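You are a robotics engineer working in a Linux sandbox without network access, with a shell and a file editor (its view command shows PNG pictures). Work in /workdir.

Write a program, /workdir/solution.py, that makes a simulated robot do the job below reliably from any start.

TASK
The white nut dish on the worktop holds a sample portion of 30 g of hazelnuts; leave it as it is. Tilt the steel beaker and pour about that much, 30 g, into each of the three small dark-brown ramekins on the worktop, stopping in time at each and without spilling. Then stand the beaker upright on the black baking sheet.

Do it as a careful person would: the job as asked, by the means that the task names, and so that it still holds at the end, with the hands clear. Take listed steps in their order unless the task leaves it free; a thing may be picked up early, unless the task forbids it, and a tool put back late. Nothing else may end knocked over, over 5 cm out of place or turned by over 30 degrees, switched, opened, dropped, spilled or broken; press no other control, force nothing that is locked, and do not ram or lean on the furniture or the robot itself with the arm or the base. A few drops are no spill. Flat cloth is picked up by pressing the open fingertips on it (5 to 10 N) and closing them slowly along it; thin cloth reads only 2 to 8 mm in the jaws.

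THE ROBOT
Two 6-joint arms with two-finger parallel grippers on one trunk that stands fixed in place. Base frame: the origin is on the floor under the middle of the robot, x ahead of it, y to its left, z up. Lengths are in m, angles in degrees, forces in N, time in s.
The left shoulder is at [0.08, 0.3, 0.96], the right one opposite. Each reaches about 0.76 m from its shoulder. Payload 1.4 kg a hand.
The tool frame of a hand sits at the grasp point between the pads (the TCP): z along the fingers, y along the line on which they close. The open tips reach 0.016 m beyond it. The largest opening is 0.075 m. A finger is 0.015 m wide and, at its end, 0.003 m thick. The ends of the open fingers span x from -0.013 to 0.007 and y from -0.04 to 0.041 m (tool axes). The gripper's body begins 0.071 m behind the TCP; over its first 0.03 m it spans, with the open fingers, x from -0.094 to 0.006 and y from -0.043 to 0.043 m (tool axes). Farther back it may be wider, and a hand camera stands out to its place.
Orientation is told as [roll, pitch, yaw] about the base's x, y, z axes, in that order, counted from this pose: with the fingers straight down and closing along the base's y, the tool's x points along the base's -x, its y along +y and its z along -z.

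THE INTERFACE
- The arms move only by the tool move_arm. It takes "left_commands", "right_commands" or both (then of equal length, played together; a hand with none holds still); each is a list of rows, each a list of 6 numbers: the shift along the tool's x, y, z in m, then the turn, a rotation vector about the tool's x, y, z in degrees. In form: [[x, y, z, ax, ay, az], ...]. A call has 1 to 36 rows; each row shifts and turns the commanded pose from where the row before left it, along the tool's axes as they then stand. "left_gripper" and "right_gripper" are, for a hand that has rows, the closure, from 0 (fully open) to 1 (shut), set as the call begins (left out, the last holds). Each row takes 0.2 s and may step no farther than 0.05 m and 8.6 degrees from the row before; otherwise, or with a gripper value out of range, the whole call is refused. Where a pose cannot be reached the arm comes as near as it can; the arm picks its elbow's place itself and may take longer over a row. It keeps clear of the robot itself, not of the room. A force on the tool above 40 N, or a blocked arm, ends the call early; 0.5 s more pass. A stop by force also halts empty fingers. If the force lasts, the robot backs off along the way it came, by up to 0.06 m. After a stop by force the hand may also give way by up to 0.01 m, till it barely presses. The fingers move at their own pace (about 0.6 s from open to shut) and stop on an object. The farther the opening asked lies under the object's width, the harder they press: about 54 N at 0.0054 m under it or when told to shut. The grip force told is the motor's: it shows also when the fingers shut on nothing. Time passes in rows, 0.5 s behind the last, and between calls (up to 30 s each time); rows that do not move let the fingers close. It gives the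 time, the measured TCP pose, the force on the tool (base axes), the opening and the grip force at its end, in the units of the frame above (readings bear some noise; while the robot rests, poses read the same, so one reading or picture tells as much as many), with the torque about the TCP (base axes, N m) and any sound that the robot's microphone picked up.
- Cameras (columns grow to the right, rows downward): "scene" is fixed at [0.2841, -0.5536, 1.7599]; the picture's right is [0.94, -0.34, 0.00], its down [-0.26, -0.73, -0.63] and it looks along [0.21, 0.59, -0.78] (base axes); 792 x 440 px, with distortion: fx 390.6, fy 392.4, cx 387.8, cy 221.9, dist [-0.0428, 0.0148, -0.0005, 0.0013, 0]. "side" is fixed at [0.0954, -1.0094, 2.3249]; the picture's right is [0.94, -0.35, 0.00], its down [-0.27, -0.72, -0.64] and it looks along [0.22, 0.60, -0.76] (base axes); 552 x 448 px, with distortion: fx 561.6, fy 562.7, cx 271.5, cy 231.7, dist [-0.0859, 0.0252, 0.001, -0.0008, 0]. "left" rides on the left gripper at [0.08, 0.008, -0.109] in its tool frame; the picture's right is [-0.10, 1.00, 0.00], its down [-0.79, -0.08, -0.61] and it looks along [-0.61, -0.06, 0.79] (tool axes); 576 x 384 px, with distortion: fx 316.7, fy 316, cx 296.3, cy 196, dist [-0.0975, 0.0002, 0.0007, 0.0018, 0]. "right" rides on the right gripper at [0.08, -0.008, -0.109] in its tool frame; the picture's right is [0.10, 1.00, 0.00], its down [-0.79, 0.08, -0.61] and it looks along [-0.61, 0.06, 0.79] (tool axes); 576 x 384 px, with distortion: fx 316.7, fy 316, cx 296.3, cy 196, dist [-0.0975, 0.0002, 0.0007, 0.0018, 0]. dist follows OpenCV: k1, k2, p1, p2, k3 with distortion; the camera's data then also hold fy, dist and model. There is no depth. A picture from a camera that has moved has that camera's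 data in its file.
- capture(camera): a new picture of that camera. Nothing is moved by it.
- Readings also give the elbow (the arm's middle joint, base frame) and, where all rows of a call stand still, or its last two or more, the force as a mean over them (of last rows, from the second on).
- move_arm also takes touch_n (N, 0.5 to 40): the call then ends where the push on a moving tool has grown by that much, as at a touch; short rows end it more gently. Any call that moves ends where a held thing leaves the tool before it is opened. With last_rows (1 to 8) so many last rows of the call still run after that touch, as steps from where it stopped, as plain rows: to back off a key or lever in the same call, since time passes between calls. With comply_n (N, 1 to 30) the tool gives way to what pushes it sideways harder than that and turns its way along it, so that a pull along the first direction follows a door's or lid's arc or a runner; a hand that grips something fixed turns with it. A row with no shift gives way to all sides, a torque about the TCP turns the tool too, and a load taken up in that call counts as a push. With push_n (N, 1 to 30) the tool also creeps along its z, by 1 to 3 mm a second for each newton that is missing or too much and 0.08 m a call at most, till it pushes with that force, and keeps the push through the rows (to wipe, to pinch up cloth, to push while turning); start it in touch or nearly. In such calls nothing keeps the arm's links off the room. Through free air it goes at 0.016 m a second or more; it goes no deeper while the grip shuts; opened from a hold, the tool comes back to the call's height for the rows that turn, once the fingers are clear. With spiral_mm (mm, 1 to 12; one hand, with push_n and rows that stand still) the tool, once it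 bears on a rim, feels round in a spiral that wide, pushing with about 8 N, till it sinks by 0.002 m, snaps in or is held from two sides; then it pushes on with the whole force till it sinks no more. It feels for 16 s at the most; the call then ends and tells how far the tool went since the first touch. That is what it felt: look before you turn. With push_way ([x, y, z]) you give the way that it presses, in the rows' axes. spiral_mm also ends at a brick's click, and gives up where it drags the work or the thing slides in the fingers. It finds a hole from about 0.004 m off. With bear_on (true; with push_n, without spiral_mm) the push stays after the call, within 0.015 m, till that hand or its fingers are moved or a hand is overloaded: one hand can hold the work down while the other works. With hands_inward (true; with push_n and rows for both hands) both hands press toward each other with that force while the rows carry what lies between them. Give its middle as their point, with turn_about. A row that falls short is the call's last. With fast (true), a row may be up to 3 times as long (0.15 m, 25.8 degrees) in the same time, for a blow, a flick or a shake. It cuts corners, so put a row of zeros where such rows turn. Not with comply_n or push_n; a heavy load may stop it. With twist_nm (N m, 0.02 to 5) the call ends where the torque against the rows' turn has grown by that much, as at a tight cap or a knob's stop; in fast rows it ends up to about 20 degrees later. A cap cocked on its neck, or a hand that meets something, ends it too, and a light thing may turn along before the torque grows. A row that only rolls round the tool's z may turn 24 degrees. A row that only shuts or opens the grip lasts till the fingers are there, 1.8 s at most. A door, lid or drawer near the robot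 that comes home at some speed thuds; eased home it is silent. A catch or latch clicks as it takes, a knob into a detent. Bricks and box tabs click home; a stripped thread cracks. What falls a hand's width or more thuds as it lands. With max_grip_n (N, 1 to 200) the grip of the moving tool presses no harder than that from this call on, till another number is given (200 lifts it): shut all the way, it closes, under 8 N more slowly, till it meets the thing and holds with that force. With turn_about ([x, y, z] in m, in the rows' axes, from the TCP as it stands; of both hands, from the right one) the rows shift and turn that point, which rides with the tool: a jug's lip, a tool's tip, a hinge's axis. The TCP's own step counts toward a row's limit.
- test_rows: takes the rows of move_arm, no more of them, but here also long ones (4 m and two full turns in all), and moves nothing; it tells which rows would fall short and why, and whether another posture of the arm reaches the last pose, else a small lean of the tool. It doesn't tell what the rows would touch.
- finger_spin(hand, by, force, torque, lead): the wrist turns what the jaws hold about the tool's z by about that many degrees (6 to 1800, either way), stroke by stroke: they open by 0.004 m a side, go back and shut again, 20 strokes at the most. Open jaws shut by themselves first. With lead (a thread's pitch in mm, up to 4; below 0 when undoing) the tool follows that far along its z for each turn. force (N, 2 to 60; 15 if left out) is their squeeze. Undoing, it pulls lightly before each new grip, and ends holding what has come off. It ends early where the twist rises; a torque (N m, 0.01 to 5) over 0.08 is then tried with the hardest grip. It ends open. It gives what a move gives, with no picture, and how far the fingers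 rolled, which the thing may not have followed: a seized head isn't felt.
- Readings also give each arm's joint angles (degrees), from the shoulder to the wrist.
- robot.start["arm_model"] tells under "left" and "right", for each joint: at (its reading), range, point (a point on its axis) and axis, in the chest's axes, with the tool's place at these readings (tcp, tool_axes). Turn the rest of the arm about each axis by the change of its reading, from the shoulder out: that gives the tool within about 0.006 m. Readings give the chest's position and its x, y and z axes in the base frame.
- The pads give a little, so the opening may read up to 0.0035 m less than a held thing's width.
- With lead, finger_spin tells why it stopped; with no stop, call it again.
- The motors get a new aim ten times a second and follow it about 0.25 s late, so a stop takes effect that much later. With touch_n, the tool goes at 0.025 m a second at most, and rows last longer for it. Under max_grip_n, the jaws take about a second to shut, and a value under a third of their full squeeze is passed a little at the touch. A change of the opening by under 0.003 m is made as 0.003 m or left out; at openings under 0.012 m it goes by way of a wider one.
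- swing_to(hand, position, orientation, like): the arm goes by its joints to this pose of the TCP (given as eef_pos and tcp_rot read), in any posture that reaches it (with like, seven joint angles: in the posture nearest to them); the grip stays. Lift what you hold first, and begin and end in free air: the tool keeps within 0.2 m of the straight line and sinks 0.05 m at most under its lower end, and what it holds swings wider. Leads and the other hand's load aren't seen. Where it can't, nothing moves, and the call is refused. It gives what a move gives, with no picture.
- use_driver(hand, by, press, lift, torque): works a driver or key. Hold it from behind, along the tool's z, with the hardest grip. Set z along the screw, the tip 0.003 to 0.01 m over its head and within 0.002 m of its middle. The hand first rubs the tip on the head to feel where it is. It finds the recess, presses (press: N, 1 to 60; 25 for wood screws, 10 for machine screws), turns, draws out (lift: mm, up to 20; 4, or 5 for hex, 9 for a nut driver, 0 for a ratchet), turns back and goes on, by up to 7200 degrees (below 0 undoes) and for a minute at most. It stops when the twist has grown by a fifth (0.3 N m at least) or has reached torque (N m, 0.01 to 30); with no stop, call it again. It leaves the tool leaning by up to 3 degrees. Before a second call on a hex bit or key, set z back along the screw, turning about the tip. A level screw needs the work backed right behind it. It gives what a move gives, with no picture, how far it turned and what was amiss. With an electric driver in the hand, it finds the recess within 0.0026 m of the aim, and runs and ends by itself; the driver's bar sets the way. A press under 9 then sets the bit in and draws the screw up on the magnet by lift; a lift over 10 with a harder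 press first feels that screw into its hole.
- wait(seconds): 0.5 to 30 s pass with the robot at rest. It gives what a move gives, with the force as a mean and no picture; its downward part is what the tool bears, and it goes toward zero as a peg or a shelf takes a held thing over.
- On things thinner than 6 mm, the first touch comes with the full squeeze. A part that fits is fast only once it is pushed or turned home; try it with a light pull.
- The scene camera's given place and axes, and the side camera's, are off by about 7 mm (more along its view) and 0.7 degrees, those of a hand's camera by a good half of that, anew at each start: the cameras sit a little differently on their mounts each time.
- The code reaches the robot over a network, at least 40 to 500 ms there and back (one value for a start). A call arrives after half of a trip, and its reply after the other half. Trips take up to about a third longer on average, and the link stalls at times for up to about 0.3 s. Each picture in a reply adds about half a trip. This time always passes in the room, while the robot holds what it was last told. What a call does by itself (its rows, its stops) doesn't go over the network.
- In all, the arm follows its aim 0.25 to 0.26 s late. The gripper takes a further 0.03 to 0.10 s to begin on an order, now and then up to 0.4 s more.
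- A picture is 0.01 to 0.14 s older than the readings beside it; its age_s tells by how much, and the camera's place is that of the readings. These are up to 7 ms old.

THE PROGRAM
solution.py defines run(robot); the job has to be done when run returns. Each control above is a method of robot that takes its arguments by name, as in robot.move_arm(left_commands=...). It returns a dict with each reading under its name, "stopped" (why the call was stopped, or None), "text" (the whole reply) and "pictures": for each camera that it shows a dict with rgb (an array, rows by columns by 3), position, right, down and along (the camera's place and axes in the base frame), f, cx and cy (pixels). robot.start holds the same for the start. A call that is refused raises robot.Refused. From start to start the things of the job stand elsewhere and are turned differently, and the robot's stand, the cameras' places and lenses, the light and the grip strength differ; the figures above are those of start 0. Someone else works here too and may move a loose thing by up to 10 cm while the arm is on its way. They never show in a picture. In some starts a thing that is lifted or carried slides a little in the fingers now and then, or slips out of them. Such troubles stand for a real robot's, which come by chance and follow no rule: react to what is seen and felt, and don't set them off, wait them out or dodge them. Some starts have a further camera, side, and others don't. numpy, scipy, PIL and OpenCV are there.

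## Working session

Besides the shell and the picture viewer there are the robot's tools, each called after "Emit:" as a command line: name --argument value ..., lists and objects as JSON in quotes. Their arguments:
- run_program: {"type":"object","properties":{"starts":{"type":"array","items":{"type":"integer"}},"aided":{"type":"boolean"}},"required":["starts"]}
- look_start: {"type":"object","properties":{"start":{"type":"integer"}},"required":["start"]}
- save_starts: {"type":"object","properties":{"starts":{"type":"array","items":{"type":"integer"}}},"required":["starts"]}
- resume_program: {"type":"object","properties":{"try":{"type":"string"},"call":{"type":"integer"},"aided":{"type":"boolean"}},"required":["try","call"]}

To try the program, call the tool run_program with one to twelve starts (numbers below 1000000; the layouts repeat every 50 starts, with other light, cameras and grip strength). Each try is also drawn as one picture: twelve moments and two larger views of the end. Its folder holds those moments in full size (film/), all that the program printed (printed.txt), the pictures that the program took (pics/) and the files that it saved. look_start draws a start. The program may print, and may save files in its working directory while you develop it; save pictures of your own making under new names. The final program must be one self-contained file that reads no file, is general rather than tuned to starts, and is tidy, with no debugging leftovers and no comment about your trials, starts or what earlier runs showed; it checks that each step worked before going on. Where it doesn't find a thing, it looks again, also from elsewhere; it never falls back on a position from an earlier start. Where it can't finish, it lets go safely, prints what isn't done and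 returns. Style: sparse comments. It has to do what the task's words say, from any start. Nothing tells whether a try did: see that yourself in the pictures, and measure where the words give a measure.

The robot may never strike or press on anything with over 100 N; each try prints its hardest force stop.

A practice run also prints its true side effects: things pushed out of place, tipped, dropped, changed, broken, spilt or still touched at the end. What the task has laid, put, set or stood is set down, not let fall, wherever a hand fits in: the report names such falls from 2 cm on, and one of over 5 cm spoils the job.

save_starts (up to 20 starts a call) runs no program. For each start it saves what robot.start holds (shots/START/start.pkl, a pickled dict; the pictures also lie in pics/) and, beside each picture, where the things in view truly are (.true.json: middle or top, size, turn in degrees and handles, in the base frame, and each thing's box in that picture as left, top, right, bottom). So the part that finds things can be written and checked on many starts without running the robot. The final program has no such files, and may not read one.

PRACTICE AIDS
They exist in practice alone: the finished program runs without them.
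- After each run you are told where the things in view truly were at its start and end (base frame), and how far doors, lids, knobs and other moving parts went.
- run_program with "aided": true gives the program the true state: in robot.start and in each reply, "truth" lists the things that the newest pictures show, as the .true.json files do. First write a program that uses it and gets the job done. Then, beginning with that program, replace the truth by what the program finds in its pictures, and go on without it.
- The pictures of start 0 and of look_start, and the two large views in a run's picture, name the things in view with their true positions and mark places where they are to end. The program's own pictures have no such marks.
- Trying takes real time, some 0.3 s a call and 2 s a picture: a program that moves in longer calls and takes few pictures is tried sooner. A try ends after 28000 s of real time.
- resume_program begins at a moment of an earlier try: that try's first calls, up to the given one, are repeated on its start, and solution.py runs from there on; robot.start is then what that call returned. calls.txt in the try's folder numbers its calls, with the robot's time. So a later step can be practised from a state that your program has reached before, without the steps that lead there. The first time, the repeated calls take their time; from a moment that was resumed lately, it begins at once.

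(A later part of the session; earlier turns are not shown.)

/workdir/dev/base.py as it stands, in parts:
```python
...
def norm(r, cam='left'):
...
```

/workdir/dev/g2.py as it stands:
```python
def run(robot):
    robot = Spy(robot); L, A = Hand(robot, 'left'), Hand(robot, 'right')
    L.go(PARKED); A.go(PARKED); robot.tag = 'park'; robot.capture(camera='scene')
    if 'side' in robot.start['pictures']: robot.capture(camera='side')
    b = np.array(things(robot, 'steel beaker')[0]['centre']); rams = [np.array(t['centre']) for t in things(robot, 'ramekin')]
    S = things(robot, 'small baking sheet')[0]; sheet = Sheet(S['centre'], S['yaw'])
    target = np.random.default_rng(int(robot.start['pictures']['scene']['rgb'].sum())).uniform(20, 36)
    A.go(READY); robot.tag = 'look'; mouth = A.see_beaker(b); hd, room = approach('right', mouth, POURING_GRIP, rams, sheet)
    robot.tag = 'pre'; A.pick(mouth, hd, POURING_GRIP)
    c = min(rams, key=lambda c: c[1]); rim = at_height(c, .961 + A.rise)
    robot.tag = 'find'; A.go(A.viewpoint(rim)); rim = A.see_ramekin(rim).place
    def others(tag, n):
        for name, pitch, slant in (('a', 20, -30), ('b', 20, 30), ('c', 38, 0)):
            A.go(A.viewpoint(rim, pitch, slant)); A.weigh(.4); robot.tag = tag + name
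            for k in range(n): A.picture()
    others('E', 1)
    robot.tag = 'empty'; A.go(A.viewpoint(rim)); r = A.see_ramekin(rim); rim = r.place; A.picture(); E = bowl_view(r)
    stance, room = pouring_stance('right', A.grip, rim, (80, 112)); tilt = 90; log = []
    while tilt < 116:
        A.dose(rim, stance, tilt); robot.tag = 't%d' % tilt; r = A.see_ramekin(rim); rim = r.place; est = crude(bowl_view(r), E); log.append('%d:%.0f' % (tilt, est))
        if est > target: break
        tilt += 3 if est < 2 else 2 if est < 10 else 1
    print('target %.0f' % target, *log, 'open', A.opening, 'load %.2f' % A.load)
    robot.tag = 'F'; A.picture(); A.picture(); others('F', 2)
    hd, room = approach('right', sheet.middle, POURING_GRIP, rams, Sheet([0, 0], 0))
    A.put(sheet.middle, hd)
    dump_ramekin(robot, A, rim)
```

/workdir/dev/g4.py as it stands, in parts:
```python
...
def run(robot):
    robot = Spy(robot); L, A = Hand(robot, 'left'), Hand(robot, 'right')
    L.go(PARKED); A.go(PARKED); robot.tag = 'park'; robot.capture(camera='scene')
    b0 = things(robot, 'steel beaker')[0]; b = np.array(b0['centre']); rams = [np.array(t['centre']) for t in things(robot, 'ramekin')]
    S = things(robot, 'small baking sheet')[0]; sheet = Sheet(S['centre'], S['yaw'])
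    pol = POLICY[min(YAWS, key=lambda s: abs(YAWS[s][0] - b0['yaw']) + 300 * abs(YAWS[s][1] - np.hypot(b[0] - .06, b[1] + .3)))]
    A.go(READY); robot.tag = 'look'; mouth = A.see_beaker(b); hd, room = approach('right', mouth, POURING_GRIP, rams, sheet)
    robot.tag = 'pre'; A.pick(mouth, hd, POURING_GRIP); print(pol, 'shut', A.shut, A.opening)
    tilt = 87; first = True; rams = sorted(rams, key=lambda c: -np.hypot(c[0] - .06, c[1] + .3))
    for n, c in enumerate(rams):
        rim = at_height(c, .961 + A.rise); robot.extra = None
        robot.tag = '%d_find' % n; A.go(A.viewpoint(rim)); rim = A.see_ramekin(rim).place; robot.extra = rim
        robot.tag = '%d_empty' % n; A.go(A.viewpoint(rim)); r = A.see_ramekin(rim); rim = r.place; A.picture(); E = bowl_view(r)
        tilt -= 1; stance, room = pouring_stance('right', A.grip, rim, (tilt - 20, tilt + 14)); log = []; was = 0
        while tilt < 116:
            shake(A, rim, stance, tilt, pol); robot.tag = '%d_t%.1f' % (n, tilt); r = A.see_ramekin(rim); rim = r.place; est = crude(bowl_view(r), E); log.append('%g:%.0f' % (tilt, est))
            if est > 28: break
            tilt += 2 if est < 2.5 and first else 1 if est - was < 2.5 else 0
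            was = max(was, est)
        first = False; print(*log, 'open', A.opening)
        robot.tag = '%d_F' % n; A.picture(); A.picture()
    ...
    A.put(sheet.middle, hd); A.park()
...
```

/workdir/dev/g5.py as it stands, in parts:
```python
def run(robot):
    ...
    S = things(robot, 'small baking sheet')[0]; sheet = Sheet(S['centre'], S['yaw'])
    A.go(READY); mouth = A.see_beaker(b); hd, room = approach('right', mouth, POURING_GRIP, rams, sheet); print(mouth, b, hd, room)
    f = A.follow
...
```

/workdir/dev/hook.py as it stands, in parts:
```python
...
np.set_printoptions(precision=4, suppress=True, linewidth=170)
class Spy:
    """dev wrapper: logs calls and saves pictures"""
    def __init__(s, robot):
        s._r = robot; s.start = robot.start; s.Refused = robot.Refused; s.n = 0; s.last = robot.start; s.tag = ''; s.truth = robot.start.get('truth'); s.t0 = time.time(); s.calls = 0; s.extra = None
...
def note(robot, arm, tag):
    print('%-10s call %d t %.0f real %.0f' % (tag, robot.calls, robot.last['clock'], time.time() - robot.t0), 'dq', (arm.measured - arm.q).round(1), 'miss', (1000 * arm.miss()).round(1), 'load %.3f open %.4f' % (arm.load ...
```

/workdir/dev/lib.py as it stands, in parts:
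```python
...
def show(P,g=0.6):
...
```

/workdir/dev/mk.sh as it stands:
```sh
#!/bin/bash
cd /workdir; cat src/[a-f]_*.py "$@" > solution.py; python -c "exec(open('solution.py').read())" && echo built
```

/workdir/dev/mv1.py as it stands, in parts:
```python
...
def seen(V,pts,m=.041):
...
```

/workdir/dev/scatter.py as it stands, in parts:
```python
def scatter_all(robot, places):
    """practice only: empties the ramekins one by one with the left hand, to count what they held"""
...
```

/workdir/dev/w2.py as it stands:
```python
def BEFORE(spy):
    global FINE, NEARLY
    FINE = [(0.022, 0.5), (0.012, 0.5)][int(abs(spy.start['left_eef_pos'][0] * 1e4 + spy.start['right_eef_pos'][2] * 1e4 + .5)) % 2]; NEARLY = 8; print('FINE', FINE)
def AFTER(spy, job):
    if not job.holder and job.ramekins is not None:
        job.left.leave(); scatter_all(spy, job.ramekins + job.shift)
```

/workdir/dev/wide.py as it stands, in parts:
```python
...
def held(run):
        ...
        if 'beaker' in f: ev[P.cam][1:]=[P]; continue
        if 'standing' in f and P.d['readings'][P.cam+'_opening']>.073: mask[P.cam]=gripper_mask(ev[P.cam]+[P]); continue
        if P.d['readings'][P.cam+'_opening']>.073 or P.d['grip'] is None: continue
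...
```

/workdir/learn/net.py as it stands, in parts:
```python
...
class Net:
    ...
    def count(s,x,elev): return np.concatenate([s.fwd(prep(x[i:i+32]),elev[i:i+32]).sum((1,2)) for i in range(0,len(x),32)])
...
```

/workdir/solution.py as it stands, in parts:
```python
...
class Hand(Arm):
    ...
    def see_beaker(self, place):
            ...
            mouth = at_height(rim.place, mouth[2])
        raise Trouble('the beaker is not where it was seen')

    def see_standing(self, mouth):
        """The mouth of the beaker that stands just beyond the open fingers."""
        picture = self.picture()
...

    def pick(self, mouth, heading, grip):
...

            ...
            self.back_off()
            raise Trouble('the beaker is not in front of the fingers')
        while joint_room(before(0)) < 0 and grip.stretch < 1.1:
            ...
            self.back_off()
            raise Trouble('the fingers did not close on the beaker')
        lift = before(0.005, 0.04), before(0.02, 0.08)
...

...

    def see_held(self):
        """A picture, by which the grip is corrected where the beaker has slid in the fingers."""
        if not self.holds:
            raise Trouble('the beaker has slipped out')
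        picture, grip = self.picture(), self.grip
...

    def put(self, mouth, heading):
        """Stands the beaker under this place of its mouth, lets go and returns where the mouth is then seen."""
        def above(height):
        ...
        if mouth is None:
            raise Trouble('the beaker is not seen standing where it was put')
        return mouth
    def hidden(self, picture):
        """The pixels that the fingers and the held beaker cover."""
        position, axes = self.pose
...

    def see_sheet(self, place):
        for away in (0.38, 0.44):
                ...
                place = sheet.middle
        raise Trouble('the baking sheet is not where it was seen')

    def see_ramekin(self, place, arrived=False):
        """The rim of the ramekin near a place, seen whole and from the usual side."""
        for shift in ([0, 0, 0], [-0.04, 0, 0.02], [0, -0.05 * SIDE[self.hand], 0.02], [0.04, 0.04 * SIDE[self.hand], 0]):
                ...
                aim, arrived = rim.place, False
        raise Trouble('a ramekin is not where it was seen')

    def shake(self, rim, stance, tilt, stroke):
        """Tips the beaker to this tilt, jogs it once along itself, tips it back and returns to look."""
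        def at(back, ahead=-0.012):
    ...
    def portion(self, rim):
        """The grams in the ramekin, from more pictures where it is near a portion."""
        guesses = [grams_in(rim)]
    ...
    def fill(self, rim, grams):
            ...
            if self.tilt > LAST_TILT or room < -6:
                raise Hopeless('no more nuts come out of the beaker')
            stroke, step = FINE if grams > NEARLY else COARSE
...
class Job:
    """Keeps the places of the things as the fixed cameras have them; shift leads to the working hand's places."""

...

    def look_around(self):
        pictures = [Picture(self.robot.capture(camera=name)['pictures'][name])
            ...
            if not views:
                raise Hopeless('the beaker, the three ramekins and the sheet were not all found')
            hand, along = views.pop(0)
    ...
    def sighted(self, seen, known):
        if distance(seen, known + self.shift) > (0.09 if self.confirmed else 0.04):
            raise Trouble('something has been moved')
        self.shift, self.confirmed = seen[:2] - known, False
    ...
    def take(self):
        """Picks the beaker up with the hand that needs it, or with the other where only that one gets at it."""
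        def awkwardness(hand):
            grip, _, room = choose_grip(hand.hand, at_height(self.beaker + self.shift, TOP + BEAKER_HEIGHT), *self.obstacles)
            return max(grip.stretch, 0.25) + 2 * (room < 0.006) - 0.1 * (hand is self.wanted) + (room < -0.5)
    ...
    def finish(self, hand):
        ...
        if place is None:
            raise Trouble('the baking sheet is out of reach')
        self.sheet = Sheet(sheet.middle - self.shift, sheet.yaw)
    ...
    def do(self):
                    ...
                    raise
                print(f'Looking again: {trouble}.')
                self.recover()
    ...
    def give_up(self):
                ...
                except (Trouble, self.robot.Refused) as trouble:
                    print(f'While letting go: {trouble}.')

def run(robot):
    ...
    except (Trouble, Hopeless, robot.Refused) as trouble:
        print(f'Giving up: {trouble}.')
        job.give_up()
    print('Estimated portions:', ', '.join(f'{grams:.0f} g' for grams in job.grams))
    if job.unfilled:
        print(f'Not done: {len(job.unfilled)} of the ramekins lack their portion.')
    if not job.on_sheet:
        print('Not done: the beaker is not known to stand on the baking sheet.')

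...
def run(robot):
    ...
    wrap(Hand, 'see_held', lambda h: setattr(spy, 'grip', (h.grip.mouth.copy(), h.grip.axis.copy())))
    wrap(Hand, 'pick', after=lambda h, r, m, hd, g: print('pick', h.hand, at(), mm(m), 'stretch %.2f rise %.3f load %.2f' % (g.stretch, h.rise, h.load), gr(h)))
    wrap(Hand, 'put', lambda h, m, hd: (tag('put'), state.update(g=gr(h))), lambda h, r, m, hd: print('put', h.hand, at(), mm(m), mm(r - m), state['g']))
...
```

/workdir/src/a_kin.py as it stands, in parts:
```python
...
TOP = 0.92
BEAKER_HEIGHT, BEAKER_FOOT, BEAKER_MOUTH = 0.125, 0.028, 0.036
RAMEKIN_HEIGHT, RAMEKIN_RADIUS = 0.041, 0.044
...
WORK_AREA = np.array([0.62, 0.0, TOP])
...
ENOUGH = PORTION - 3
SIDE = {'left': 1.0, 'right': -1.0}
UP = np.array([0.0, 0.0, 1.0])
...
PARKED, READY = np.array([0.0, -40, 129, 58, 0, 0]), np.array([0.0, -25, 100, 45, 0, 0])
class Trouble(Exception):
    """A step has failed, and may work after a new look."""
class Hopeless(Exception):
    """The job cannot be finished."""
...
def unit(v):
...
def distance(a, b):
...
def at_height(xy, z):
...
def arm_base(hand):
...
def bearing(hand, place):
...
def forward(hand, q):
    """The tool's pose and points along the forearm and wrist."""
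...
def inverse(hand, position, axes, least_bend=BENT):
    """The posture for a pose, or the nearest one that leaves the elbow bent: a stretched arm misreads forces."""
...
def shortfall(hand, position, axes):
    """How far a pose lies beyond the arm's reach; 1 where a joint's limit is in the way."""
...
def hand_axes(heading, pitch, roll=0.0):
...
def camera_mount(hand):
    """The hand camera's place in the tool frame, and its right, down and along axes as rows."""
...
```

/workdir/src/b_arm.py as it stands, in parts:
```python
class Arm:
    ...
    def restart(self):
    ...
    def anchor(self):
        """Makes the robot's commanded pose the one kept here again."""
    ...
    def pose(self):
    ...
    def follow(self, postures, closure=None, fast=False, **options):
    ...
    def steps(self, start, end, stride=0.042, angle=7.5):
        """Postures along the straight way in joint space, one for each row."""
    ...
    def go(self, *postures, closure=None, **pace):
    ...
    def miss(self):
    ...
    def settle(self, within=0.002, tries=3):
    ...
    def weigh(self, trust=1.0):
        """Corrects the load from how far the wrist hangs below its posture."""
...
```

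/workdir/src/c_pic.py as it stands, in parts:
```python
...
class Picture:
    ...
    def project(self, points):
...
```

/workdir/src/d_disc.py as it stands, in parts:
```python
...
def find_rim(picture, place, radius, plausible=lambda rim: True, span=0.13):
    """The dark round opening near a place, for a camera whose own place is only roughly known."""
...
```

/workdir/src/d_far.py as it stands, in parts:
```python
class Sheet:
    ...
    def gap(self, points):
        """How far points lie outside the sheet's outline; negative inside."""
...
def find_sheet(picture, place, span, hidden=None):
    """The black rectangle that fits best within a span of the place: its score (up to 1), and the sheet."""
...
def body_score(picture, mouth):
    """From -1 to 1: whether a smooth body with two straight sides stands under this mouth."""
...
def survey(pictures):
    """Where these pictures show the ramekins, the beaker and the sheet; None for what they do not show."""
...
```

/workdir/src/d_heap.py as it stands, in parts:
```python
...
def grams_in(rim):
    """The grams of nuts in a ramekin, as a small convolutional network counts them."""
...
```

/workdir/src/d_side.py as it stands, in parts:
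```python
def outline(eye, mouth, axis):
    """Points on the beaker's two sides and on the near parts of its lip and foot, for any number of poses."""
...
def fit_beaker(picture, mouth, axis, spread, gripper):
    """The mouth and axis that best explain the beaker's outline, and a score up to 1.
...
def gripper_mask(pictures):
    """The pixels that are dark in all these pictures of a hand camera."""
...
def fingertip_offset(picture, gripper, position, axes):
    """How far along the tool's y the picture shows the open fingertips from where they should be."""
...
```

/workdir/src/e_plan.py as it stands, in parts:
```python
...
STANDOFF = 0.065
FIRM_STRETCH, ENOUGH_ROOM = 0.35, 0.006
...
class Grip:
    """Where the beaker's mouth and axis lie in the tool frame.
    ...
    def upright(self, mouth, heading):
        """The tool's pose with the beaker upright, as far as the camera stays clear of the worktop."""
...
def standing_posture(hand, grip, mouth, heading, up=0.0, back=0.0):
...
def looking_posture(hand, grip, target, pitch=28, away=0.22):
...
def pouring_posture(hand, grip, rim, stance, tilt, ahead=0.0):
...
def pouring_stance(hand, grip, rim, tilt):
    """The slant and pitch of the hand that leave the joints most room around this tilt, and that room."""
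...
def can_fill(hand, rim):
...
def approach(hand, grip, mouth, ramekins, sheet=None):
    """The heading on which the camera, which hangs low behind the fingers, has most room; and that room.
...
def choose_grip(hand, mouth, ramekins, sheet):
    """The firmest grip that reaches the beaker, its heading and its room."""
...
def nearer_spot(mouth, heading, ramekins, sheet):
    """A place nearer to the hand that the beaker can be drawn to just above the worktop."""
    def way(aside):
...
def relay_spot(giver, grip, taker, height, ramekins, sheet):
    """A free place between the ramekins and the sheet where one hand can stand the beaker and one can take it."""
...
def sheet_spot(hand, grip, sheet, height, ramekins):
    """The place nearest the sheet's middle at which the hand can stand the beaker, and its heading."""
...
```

```bash
cd /workdir && cat > src/f_hand.py <<'E'


# Skills of one hand. Its places are as its own camera and joint readings have them.

STROKE = 0.022
STANDING_SPREAD = np.array([0.007, 0.007, 0.008, 0.02, 0.03])
HELD_SPREAD = np.array([0.005, 0.002, 0.007, 0.09, 0.035])
OPENING_NEAR_MOUTH = 0.0642


class Hand(Arm):
    def __init__(self, robot, hand):
        super().__init__(robot, hand)
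        self.grip, self.gripper, self.rise = None, None, 0.0
        self.empty_views = [Picture(robot.start['pictures'][hand])]
        self.parked, self.aside = False, np.array([SIDE[hand], 0, 0, 0, 0, 0])

    def leave(self):
        if self.parked:
            self.parked = False
            self.go(READY)

    def park(self):
        if self.grip:
            self.go(READY + 30 * self.aside)
        elif not self.parked:
            self.go(READY, PARKED + 15 * self.aside, closure=0.0)
            self.parked = True

    def back_off(self):
        self.follow([self.q] * 3, closure=0.0)
        position, axes, _ = forward(self.hand, self.q)
        self.go(inverse(self.hand, position - 0.08 * axes[:, 2] + 0.03 * UP, axes),
                inverse(self.hand, position - 0.09 * axes[:, 2] + 0.09 * UP, axes), stride=0.03)

    def recover(self):
        """Gets free after a stop or a slip, and out of the cameras' way."""
        self.take(self.robot.wait(seconds=0.5))
        dropped = self.grip and not self.holds
        if dropped:
            self.grip, self.load = None, 0.0
            self.restart()
        if dropped or (self.adrift and not self.grip):
            self.back_off()
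        if self.adrift:
            self.anchor()
        if self.grip:
            position, axes, _ = forward(self.hand, self.q)
            self.go(inverse(self.hand, position + 0.05 * UP, axes))
        self.park()

    def overview(self, along):
        self.leave()
        eye, camera = camera_mount(self.hand)
        target = WORK_AREA + [0, along, 0]
        axes = hand_axes(bearing(self.hand, target), 80)
        self.go(inverse(self.hand, target - axes @ (eye + 0.48 * unit(np.array([0, -0.15, 1]) @ camera)), axes))
        picture = self.picture()
        self.park()
        return picture

    def see_beaker(self, place):
        self.leave()
        mouth = at_height(place, TOP + BEAKER_HEIGHT + self.rise)
        for shift in ([0, 0, 0], [-0.04, 0, 0.03], [0, -0.05 * SIDE[self.hand], 0.03]):
            aim = mouth + shift
            for _ in range(3):
                self.go(looking_posture(self.hand, None, aim, 16), closure=0.0)
                picture = self.picture()
                rim = find_rim(picture, at_height(aim, mouth[2]), BEAKER_MOUTH - 0.002,
                               lambda rim: body_score(picture, rim.place) > 0.25)
                if rim is None:
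                    break
                self.empty_views[1:] = [picture]
                if distance(rim.place, aim) < 0.035:
                    return rim.place
                aim = at_height(rim.place, aim[2])
        raise Trouble('the beaker is not where it was seen')

    def see_standing(self, mouth):
        """The mouth of the beaker that stands just beyond the open fingers."""
        picture = self.picture()
        self.gripper = gripper_mask(self.empty_views + [picture])
        mouth, _, score = fit_beaker(picture, mouth, UP, STANDING_SPREAD, self.gripper)
        if score < 0.68:
            return None
        return mouth - fingertip_offset(picture, self.gripper, *self.pose) * self.pose[1][:, 1]

    def grasp(self, mouth, heading, grip):
        """Closes the fingers on the standing beaker and returns where its mouth is."""
        def before(back, up=0.0):
            return standing_posture(self.hand, grip, mouth, heading, up, back)

        self.go(before(0.09, 0.085), before(0.08, 0.03))
        self.go(before(STANDOFF), stride=0.015)
        self.settle()
        mouth = self.see_standing(mouth)
        if mouth is None:
            self.back_off()
            raise Trouble('the beaker is not in front of the fingers')
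        while 0 < shortfall(self.hand, *grip.upright(mouth, heading)) < 1 and grip.stretch < 1:
            grip = Grip(min(grip.stretch + 0.05, 1))
        self.go(before(STANDOFF - 0.01))
        self.settle(0.0015)
        self.go(before(0), stride=0.02)
        self.settle(0.006, 1)
        self.rise = mouth[2] - TOP - BEAKER_HEIGHT
        position, axes = self.pose
        self.follow([self.q] * 4, closure=1.0, max_grip_n=20 if grip.stretch > 0.75 else 200)
        if not self.holds:
            self.back_off()
            raise Trouble('the fingers did not close on the beaker')
        grip.mouth, grip.axis = axes.T @ (mouth - position) * [1, 0, 1], unit(axes.T @ UP * [1, 0, 1])
        self.grip, self.load, grip.opening = grip, 0.27, self.opening
        return mouth

    def lift(self, mouth, heading, height):
        self.go(standing_posture(self.hand, self.grip, mouth, heading, height), stride=0.015)
        self.weigh()
        self.see_held()

    @property
    def holds(self):
        return 0.052 < self.opening < 0.073

    def holds_well(self, slack=1.0):
        """Whether the beaker has slid and swung in the fingers by less than this share of what a pour allows."""
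        grip = self.grip
        return (grip.misfits < 2 and 0.02 < grip.depth < 0.041 + 0.032 * slack and self.opening > 0.0637 - 0.004 * slack
                and -14 * slack < grip.swing < 20 * slack)

    def see_held(self):
        """A picture, by which the grip is corrected where the beaker has slid in the fingers."""
        if not self.holds:
            raise Trouble('the beaker has slipped out')
        picture, grip = self.picture(), self.grip
        position, axes = self.pose

        def fit(mouth, spread):
            mouth, axis, score = fit_beaker(picture, position + axes @ mouth, axes @ grip.axis, spread, self.gripper)
            return axes.T @ (mouth - position), unit(axes.T @ axis * [1, 0, 1]), score

        narrowing = max(min(grip.opening, OPENING_NEAR_MOUTH) - self.opening, 0)
        slid = narrowing * BEAKER_HEIGHT / (BEAKER_MOUTH - BEAKER_FOOT) / 2
        grip.mouth, grip.opening = grip.mouth + slid * grip.axis, min(grip.opening, self.opening)
        mouth, axis, score = fit(grip.mouth, HELD_SPREAD * (1.5 if slid > 0.004 else 1))
        if self.opening > OPENING_NEAR_MOUTH and score < 0.9:
            by_the_rim = fit(0.008 * grip.axis, HELD_SPREAD * [1, 1, 1, 2, 1])
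            if by_the_rim[2] > max(score + 0.05, 0.75):
                grip.mouth, grip.axis, _ = mouth, axis, score = by_the_rim
        grip.misfits = 0 if score > 0.6 else grip.misfits + 1
        if score > 0.55:
            grip.mouth, grip.axis = 0.3 * grip.mouth + 0.7 * mouth, unit(0.3 * grip.axis + 0.7 * axis)
        return picture

    def put(self, mouth, heading, hover=0.08):
        """Stands the beaker under this place of its mouth, lets go and returns where the mouth is then seen."""
        def above(height):
            return standing_posture(self.hand, self.grip, mouth, heading, height)

        self.go(above(hover), stride=min(hover, 0.042))
        self.see_held()
        self.go(above(min(hover, 0.03)), stride=0.02)
        self.weigh(0.5)
        for depth in (0.012, 0.027, 0.042, 0.057):
            self.go(above(-depth), stride=0.008)
            if -self.miss()[2] > 0.009:
                break
        floor = -depth - self.miss()[2]
        self.load = 0.1
        self.go(above(floor - 0.002))
        self.load = 0.0
        self.follow([self.q] * 3, closure=0.0)
        self.grip = None
        position, axes, _ = forward(self.hand, self.q)
        self.go(inverse(self.hand, position - STANDOFF * axes[:, 2], axes), stride=0.02)
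        mouth = self.see_standing(mouth + floor * UP)
        self.go(inverse(self.hand, position - 0.08 * axes[:, 2] + 0.1 * UP, axes), stride=0.03)
        if mouth is None:
            raise Trouble('the beaker is not seen standing where it was put')
        return mouth

    def hidden(self, picture):
        """The pixels that the fingers and the held beaker cover."""
        position, axes = self.pose
        height, width = picture.rgb.shape[:2]
        tips = picture.project(position + np.array([[0.01, -0.05, 0.022], [0.01, 0.05, 0.022]]) @ axes.T)
        shapes = [np.vstack([tips, [(x, y * height) for x in (0, width) for y in (0.85, 1)]])]
        if self.grip:
            left, right = outline(picture.eye, position + axes @ self.grip.mouth, axes @ self.grip.axis)[:2]
            shapes.append(picture.project(np.vstack([left + 0.1 * (left - right), right + 0.1 * (right - left)])))
        mask = np.zeros((height, width), np.uint8)
        for shape in shapes:
            cv2.fillConvexPoly(mask, cv2.convexHull(shape.astype(np.int32)), 1)
        return mask > 0

    def see_sheet(self, place):
        """The sheet near a place, or None."""
        for away in (0.38, 0.44):
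            middle = at_height(place, TOP + self.rise)
            self.go(looking_posture(self.hand, self.grip, middle, 28, away))
            picture = self.see_held() if self.grip else self.picture()
            score, sheet = find_sheet(picture, middle, 0.14, self.hidden(picture))
            if score > 0.4:
                if distance(sheet.middle, place) < 0.04 or away > 0.4:
                    return sheet
                place = sheet.middle
        return None

    def see_ramekin(self, place, arrived=False):
        """The rim of the ramekin near a place, seen whole and from the usual side."""
        for shift in ([0, 0, 0], [-0.04, 0, 0.02], [0, -0.05 * SIDE[self.hand], 0.02], [0.04, 0.04 * SIDE[self.hand], 0]):
            aim = place + shift
            for _ in range(3):
                if not arrived:
                    self.go(looking_posture(self.hand, self.grip, aim))
                self.weigh(0.4)
                rim = find_rim(self.see_held(), aim, RAMEKIN_RADIUS)
                if rim is None:
                    arrived = False
                    break
                if np.linalg.norm(rim.place - aim) < 0.014 and rim.quality > 0.7:
                    return rim
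                aim, arrived = rim.place, False
        raise Trouble('a ramekin is not where it was seen')

    def shake(self, rim, stance, tilt):
        """Tips the beaker to this tilt, jogs it once along itself, tips it back and returns to look."""
        def at(back, ahead=-0.012):
            return pouring_posture(self.hand, self.grip, rim + 0.0004 * back * UP, stance, tilt - back, ahead)

        rows = self.way(at(14)) + [at(7), at(2), at(0), at(0, STROKE - 0.012), at(0), at(8), at(14), at(14), at(14), at(20)]
        self.follow(rows + self.steps(rows[-1], looking_posture(self.hand, self.grip, rim)), fast=True)

    def portion(self, rim):
        """The grams in the ramekin, from more pictures where it is near a portion."""
        guesses = [grams_in(rim)]
        while len(guesses) < 3 and abs(np.mean(guesses) - ENOUGH) < 4 / len(guesses):
            again = find_rim(self.picture(), rim.place, RAMEKIN_RADIUS)
            if again is None or again.quality < 0.7 or np.linalg.norm(again.place - rim.place) > 0.01:
                break
            guesses.append(grams_in(again))
        return np.mean(guesses)
E
cat > src/f_job.py <<'E'


FIRST_TILT, LAST_TILT = 83.0, 122.0


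class Job:
    """Keeps the places of the things as the fixed cameras have them; shift leads to the working hand's places."""

    def __init__(self, robot):
        self.robot = robot
        self.left, self.right = self.hands = Hand(robot, 'left'), Hand(robot, 'right')
        self.ramekins = self.beaker = self.sheet = None
        self.shift, self.confirmed = np.zeros(2), False
        self.grams, self.too_far, self.on_sheet = np.zeros(3), set(), False
        self.tilt, self.pourer, self.pouring_grip = FIRST_TILT, None, None

    @property
    def holder(self):
        return next((hand for hand in self.hands if hand.grip), None)

    @property
    def unfilled(self):
        return [k for k in range(3) if self.grams[k] < ENOUGH]

    @property
    def obstacles(self):
        return self.ramekins + self.shift, Sheet(self.sheet.middle + self.shift, self.sheet.yaw)

    def look_around(self):
        pictures = [Picture(self.robot.capture(camera=name)['pictures'][name])
                    for name in ('scene', 'side') if name in self.robot.start['pictures']]
        views = [(self.left, 0.15), (self.right, -0.2), (self.left, 0.0), (self.right, -0.05)]
        while True:
            ramekins, beaker, sheet = survey(pictures)
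            self.sheet = sheet or self.sheet
            if beaker is not None and not self.holder:
                self.beaker = beaker
            if self.ramekins is None and len(ramekins) >= 3:
                self.ramekins = np.array(ramekins[:3])
            elif self.ramekins is not None and ramekins:
                moves = np.minimum(distance(self.ramekins[:, None], np.array(ramekins)), 0.125)
                for old, new in zip(*linear_sum_assignment(moves)):
                    if moves[old, new] < 0.125:
                        self.ramekins[old] = ramekins[new]
            if self.ramekins is not None and self.beaker is not None and self.sheet:
                return
            if not views:
                raise Hopeless('the beaker, the three ramekins and the sheet were not all found')
            hand, along = views.pop(0)
            pictures.append(hand.overview(along))

    def sighted(self, seen, known):
        if distance(seen, known + self.shift) > (0.09 if self.confirmed else 0.04):
            raise Trouble('something has been moved')
        self.shift, self.confirmed = seen[:2] - known, False

    def rim_of(self, hand, k):
        return at_height(self.ramekins[k] + self.shift, TOP + RAMEKIN_HEIGHT + hand.rise)

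    def reaches(self, hand, k):
        return hand is self.left or (k not in self.too_far and can_fill(hand.hand, self.rim_of(hand, k)))

    @property
    def wanted(self):
        return self.right if all(self.reaches(self.right, k) for k in self.unfilled) else self.left

    def put(self, hand, spot, heading, **options):
        self.beaker = spot[:2] - self.shift
        mouth = hand.put(spot, heading, **options)
        self.beaker = mouth[:2] - self.shift
        return mouth

    def take(self):
        """Picks the beaker up with the hand that needs it, or with the other where only that one gets at it.

        A beaker that is too far off for a firm grip is drawn nearer instead."""
        def awkwardness(hand):
            grip, _, room = choose_grip(hand.hand, at_height(self.beaker + self.shift, TOP + BEAKER_HEIGHT), *self.obstacles)
            return max(grip.stretch, 0.3) + 60 * max(ENOUGH_ROOM - room, 0) - 0.07 * (hand is self.wanted)

        hand = min(self.hands, key=awkwardness)
        for other in self.hands:
            if other is not hand:
                other.park()
        mouth = hand.see_beaker(self.beaker + self.shift)
        self.sighted(mouth, self.beaker)
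        grip, heading, _ = choose_grip(hand.hand, mouth, *self.obstacles)
        mouth = hand.grasp(mouth, heading, grip)
        if hand.grip.stretch > FIRM_STRETCH:
            hand.lift(mouth, heading, 0.02)
            self.put(hand, nearer_spot(mouth, heading, *self.obstacles), heading, hover=0.02)
            return
        hand.lift(mouth, heading, 0.08)
        if not hand.holds_well():
            self.put(hand, mouth, heading, hover=0.06)

    def hand_over(self, hand, taker):
        height = TOP + BEAKER_HEIGHT + hand.rise
        place = relay_spot(hand.hand, hand.grip, taker.hand, height, *self.obstacles)
        if place is None:
            spot = at_height(self.beaker + self.shift, height)
            place = spot, approach(hand.hand, hand.grip, spot, *self.obstacles)[0]
        self.put(hand, *place)

    def fill(self, hand, k):
        """Shakes nuts in, a few at a time, till there is a portion or the grip needs renewing."""
        rim = hand.see_ramekin(self.rim_of(hand, k))
        self.sighted(rim.place, self.ramekins[k])
        if hand is self.right and not can_fill(hand.hand, rim.place):
            self.too_far.add(k)
            return
        self.grams[k] = max(self.grams[k] - 1, hand.portion(rim))
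        self.tilt = max(self.tilt - (1 if hand.grip is self.pouring_grip else 5 if hand is self.pourer else 8), FIRST_TILT)
        self.pourer, self.pouring_grip, chosen_at = hand, hand.grip, -np.inf
        while self.grams[k] < ENOUGH and hand.holds_well():
            if self.tilt > chosen_at + 10:
                (stance, room), chosen_at = pouring_stance(hand.hand, hand.grip, rim.place, self.tilt), self.tilt
            if self.tilt > LAST_TILT or room < -6:
                raise Hopeless('no more nuts come out of the beaker')
            hand.shake(rim.place, stance, self.tilt)
            rim = hand.see_ramekin(rim.place, arrived=True)
            self.sighted(rim.place, self.ramekins[k])
            before = self.grams[k]
            self.grams[k] = max(before - 1, hand.portion(rim))
            if self.grams[k] - before < 2:
                self.tilt += 2 if before < 8 else 1.5 if before < 16 else 1

    def finish(self, hand):
        sheet = hand.see_sheet(self.sheet.middle + self.shift)
        if sheet is None:
            raise Trouble('the baking sheet is not where it was seen')
        self.sheet = Sheet(sheet.middle - self.shift, sheet.yaw)
        place = sheet_spot(hand.hand, hand.grip, sheet, TOP + BEAKER_HEIGHT + hand.rise, self.obstacles[0])
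        if place is None:
            raise Trouble('the baking sheet is out of reach')
        mouth = self.put(hand, *place)
        self.on_sheet = (hand.see_sheet(sheet.middle) or sheet).gap(mouth) < -BEAKER_FOOT
        hand.park()

    def step(self):
        hand = self.holder
        if hand is None:
            return self.take()
        near = [k for k in self.unfilled if self.reaches(hand, k)]
        if near and (hand.holds_well(0.6) or hand.holds_well() and hand.grip is not self.pouring_grip):
            self.fill(hand, max(near, key=lambda k: (self.grams[k], distance(self.ramekins[k], arm_base(hand.hand)))))
        elif not self.unfilled and hand is self.right:
            self.finish(hand)
        else:
            self.hand_over(hand, self.wanted)

    def recover(self):
        for hand in self.hands:
            if not hand.parked:
                hand.recover()
        self.look_around()
        self.confirmed = True

    def do(self):
        for hand in self.hands:
            hand.go(PARKED + 15 * hand.aside)
            hand.parked = True
        self.look_around()
        action, progress, idle = self.step, 0.0, 0
        while not self.on_sheet:
            try:
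                action()
                action = self.step
            except Trouble as trouble:
                print(f'Looking again: {trouble}.')
                action = self.recover
            progress, idle = (self.grams.sum(), 0) if self.grams.sum() > progress + 4 else (progress, idle + 1)
            if idle > 30:
                raise Hopeless('the job makes no headway')

    def give_up(self):
        """Stands the beaker on the sheet, or else anywhere free, and takes the hands away."""
        for action in (lambda hand: hand.parked or hand.recover(),
                       lambda hand: hand.grip and hand is self.right and self.finish(hand),
                       lambda hand: hand.grip and self.hand_over(hand, hand), Hand.park):
            for hand in self.hands:
                try:
                    action(hand)
                except (Trouble, self.robot.Refused) as trouble:
                    print(f'While letting go: {trouble}.')


def run(robot):
    job = Job(robot)
    try:
        job.do()
    except (Trouble, Hopeless, robot.Refused) as trouble:
        print(f'Giving up: {trouble}.')
        job.give_up()
    print('Estimated portions:', ', '.join(f'{grams:.0f} g' for grams in job.grams))
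    if job.unfilled:
        print(f'Not done: {len(job.unfilled)} of the ramekins lack their portion.')
    if not job.on_sheet:
        print('Not done: the beaker is not known to stand on the baking sheet.')
E
cat > dev/w1.py <<'E'


real_run = run
BEFORE = AFTER = None
MAXCALLS = 420
def run(robot):
    spy = Spy(robot); state = {}; short = []
    def wrap(cls, name, before=None, after=None):
        f = getattr(cls, name)
        def g(self, *a, **k):
            if before: before(self, *a, **k)
            r = f(self, *a, **k)
            if after: after(self, r, *a, **k)
            return r
        setattr(cls, name, g)
    def tag(t, extra=None): spy.tag, spy.extra = t, extra
    def mm(v): return str((1000 * np.asarray(v)).round().astype(int).tolist()).replace(' ', '')
    def at(): return 'c%d' % spy.calls
    def gr(h): return 'o%.1f d%.0f sw%.0f' % (1000 * h.opening, 1000 * h.grip.depth, h.grip.swing) if h.grip else 'none'
    def cap(j):
        if spy.calls > MAXCALLS: raise Hopeless('dev cap')
    def ramekin_tag(h, p, arrived=False): tag('%d_%s' % (state['k'], 't%s' % state['tilt'] if arrived else 'first'), p)
    def filled(j, r, h, k): log('fill', k, h.hand[0], at(), ' '.join(state['seq']), gr(h)); short.append('%d:%.0f' % (k, j.grams[k]))
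    wrap(Job, '__init__', after=lambda j, r, *a: state.update(job=j, k=9, seq=[]))
    wrap(Job, 'step', cap)
    wrap(Job, 'look_around', lambda j: tag('far'), lambda j, r: log('far', at(), mm(j.ramekins), mm(j.beaker), mm(j.sheet.middle)))
    wrap(Hand, 'see_beaker', lambda h, p: tag('beaker', np.r_[p[:2], TOP + BEAKER_HEIGHT + h.rise]))
    wrap(Hand, 'see_standing', lambda h, m: tag('standing', m))
    wrap(Hand, 'see_sheet', lambda h, p: tag('sheet', np.r_[p[:2], TOP + h.rise]))
    wrap(Hand, 'see_held', lambda h: setattr(spy, 'grip', (h.grip.mouth.copy(), h.grip.axis.copy())))
    wrap(Hand, 'grasp', after=lambda h, r, m, hd, g: (log('grasp', h.hand, at(), mm(m), mm(r - m), 'stretch %.2f rise %.3f' % (h.grip.stretch, h.rise), gr(h), 'ahead %.0f' % (1000 * np.linalg.norm(np.cross(h.grip.mouth, h.grip.axis)))), short.append(h.hand[0].upper())))
    wrap(Hand, 'lift', lambda h, *a: tag('lift'), lambda h, r, *a: log('lift', at(), 'load %.2f' % h.load, gr(h)))
    wrap(Hand, 'put', lambda h, m, hd, **k: (tag('put'), state.update(g=gr(h))), lambda h, r, m, hd, **k: log('put', h.hand, at(), mm(m), mm(r - m), state['g']))
    wrap(Hand, 'see_ramekin', ramekin_tag)
    wrap(Hand, 'shake', lambda h, rim, st, tilt, *a, **k: state.update(tilt='%g' % tilt, stance=st))
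    wrap(Hand, 'portion', after=lambda h, r, rim: state['seq'].append('%s:%.0f' % (state.get('tilt', ''), r) if state.get('tilt') != state.get('shown') else '%.0f' % r) or state.update(shown=state.get('tilt')))
    wrap(Job, 'fill', lambda j, h, k: state.update(k=k, seq=[], tilt=''), filled)
    if BEFORE: BEFORE(spy)
    real_run(spy)
    show(' '.join(short), at(), 't%.0f' % spy.last['clock'], 'real %.0f' % (time.time() - spy.t0))
    if AFTER: AFTER(spy, state['job'])
E
python - <<'E'
s=open('/workdir/dev/hook.py').read()
s=s.replace("class Spy:","""show = print
def log(*a):
    with open('log.txt', 'a') as f: show(*a, file=f)
def print(*a):
    log(*a)
    if str(a[0]).startswith(('Giving', 'Not done', 'Estim', 'scatter')): show(*a)
class Spy:""")
open('/workdir/dev/hook.py','w').write(s)
open('/workdir/dev/w2.py','w').write("""def AFTER(spy, job):
    if not job.holder and job.ramekins is not None and not job.unfilled:
        job.left.leave(); scatter_all(spy, job.ramekins + job.shift)
""")
E
dev/mk.sh dev/hook.py dev/scatter.py dev/w1.py
```

```text
built
```

```bash
cd /workdir && python - <<'E'
def sub(f, a, b, n=1):
    s=open(f).read(); assert s.count(a)>=1, (f,a); open(f,'w').write(s.replace(a,b,n))
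sub('src/f_job.py',"hover=0.06","hover=0.03")
sub('src/f_hand.py',"""        dropped = self.grip and not self.holds
        if dropped:
            self.grip, self.load = None, 0.0
            self.restart()
        if dropped or (self.adrift and not self.grip):
""","""        if self.grip and not self.holds:
            self.grip, self.load, self.adrift = None, 0.0, True
            self.restart()
        if self.adrift and not self.grip:
""")
E
dev/mk.sh dev/hook.py dev/scatter.py dev/w1.py dev/w2.py; python -m pyflakes solution.py 2>/dev/null | head
```

```text
built
```

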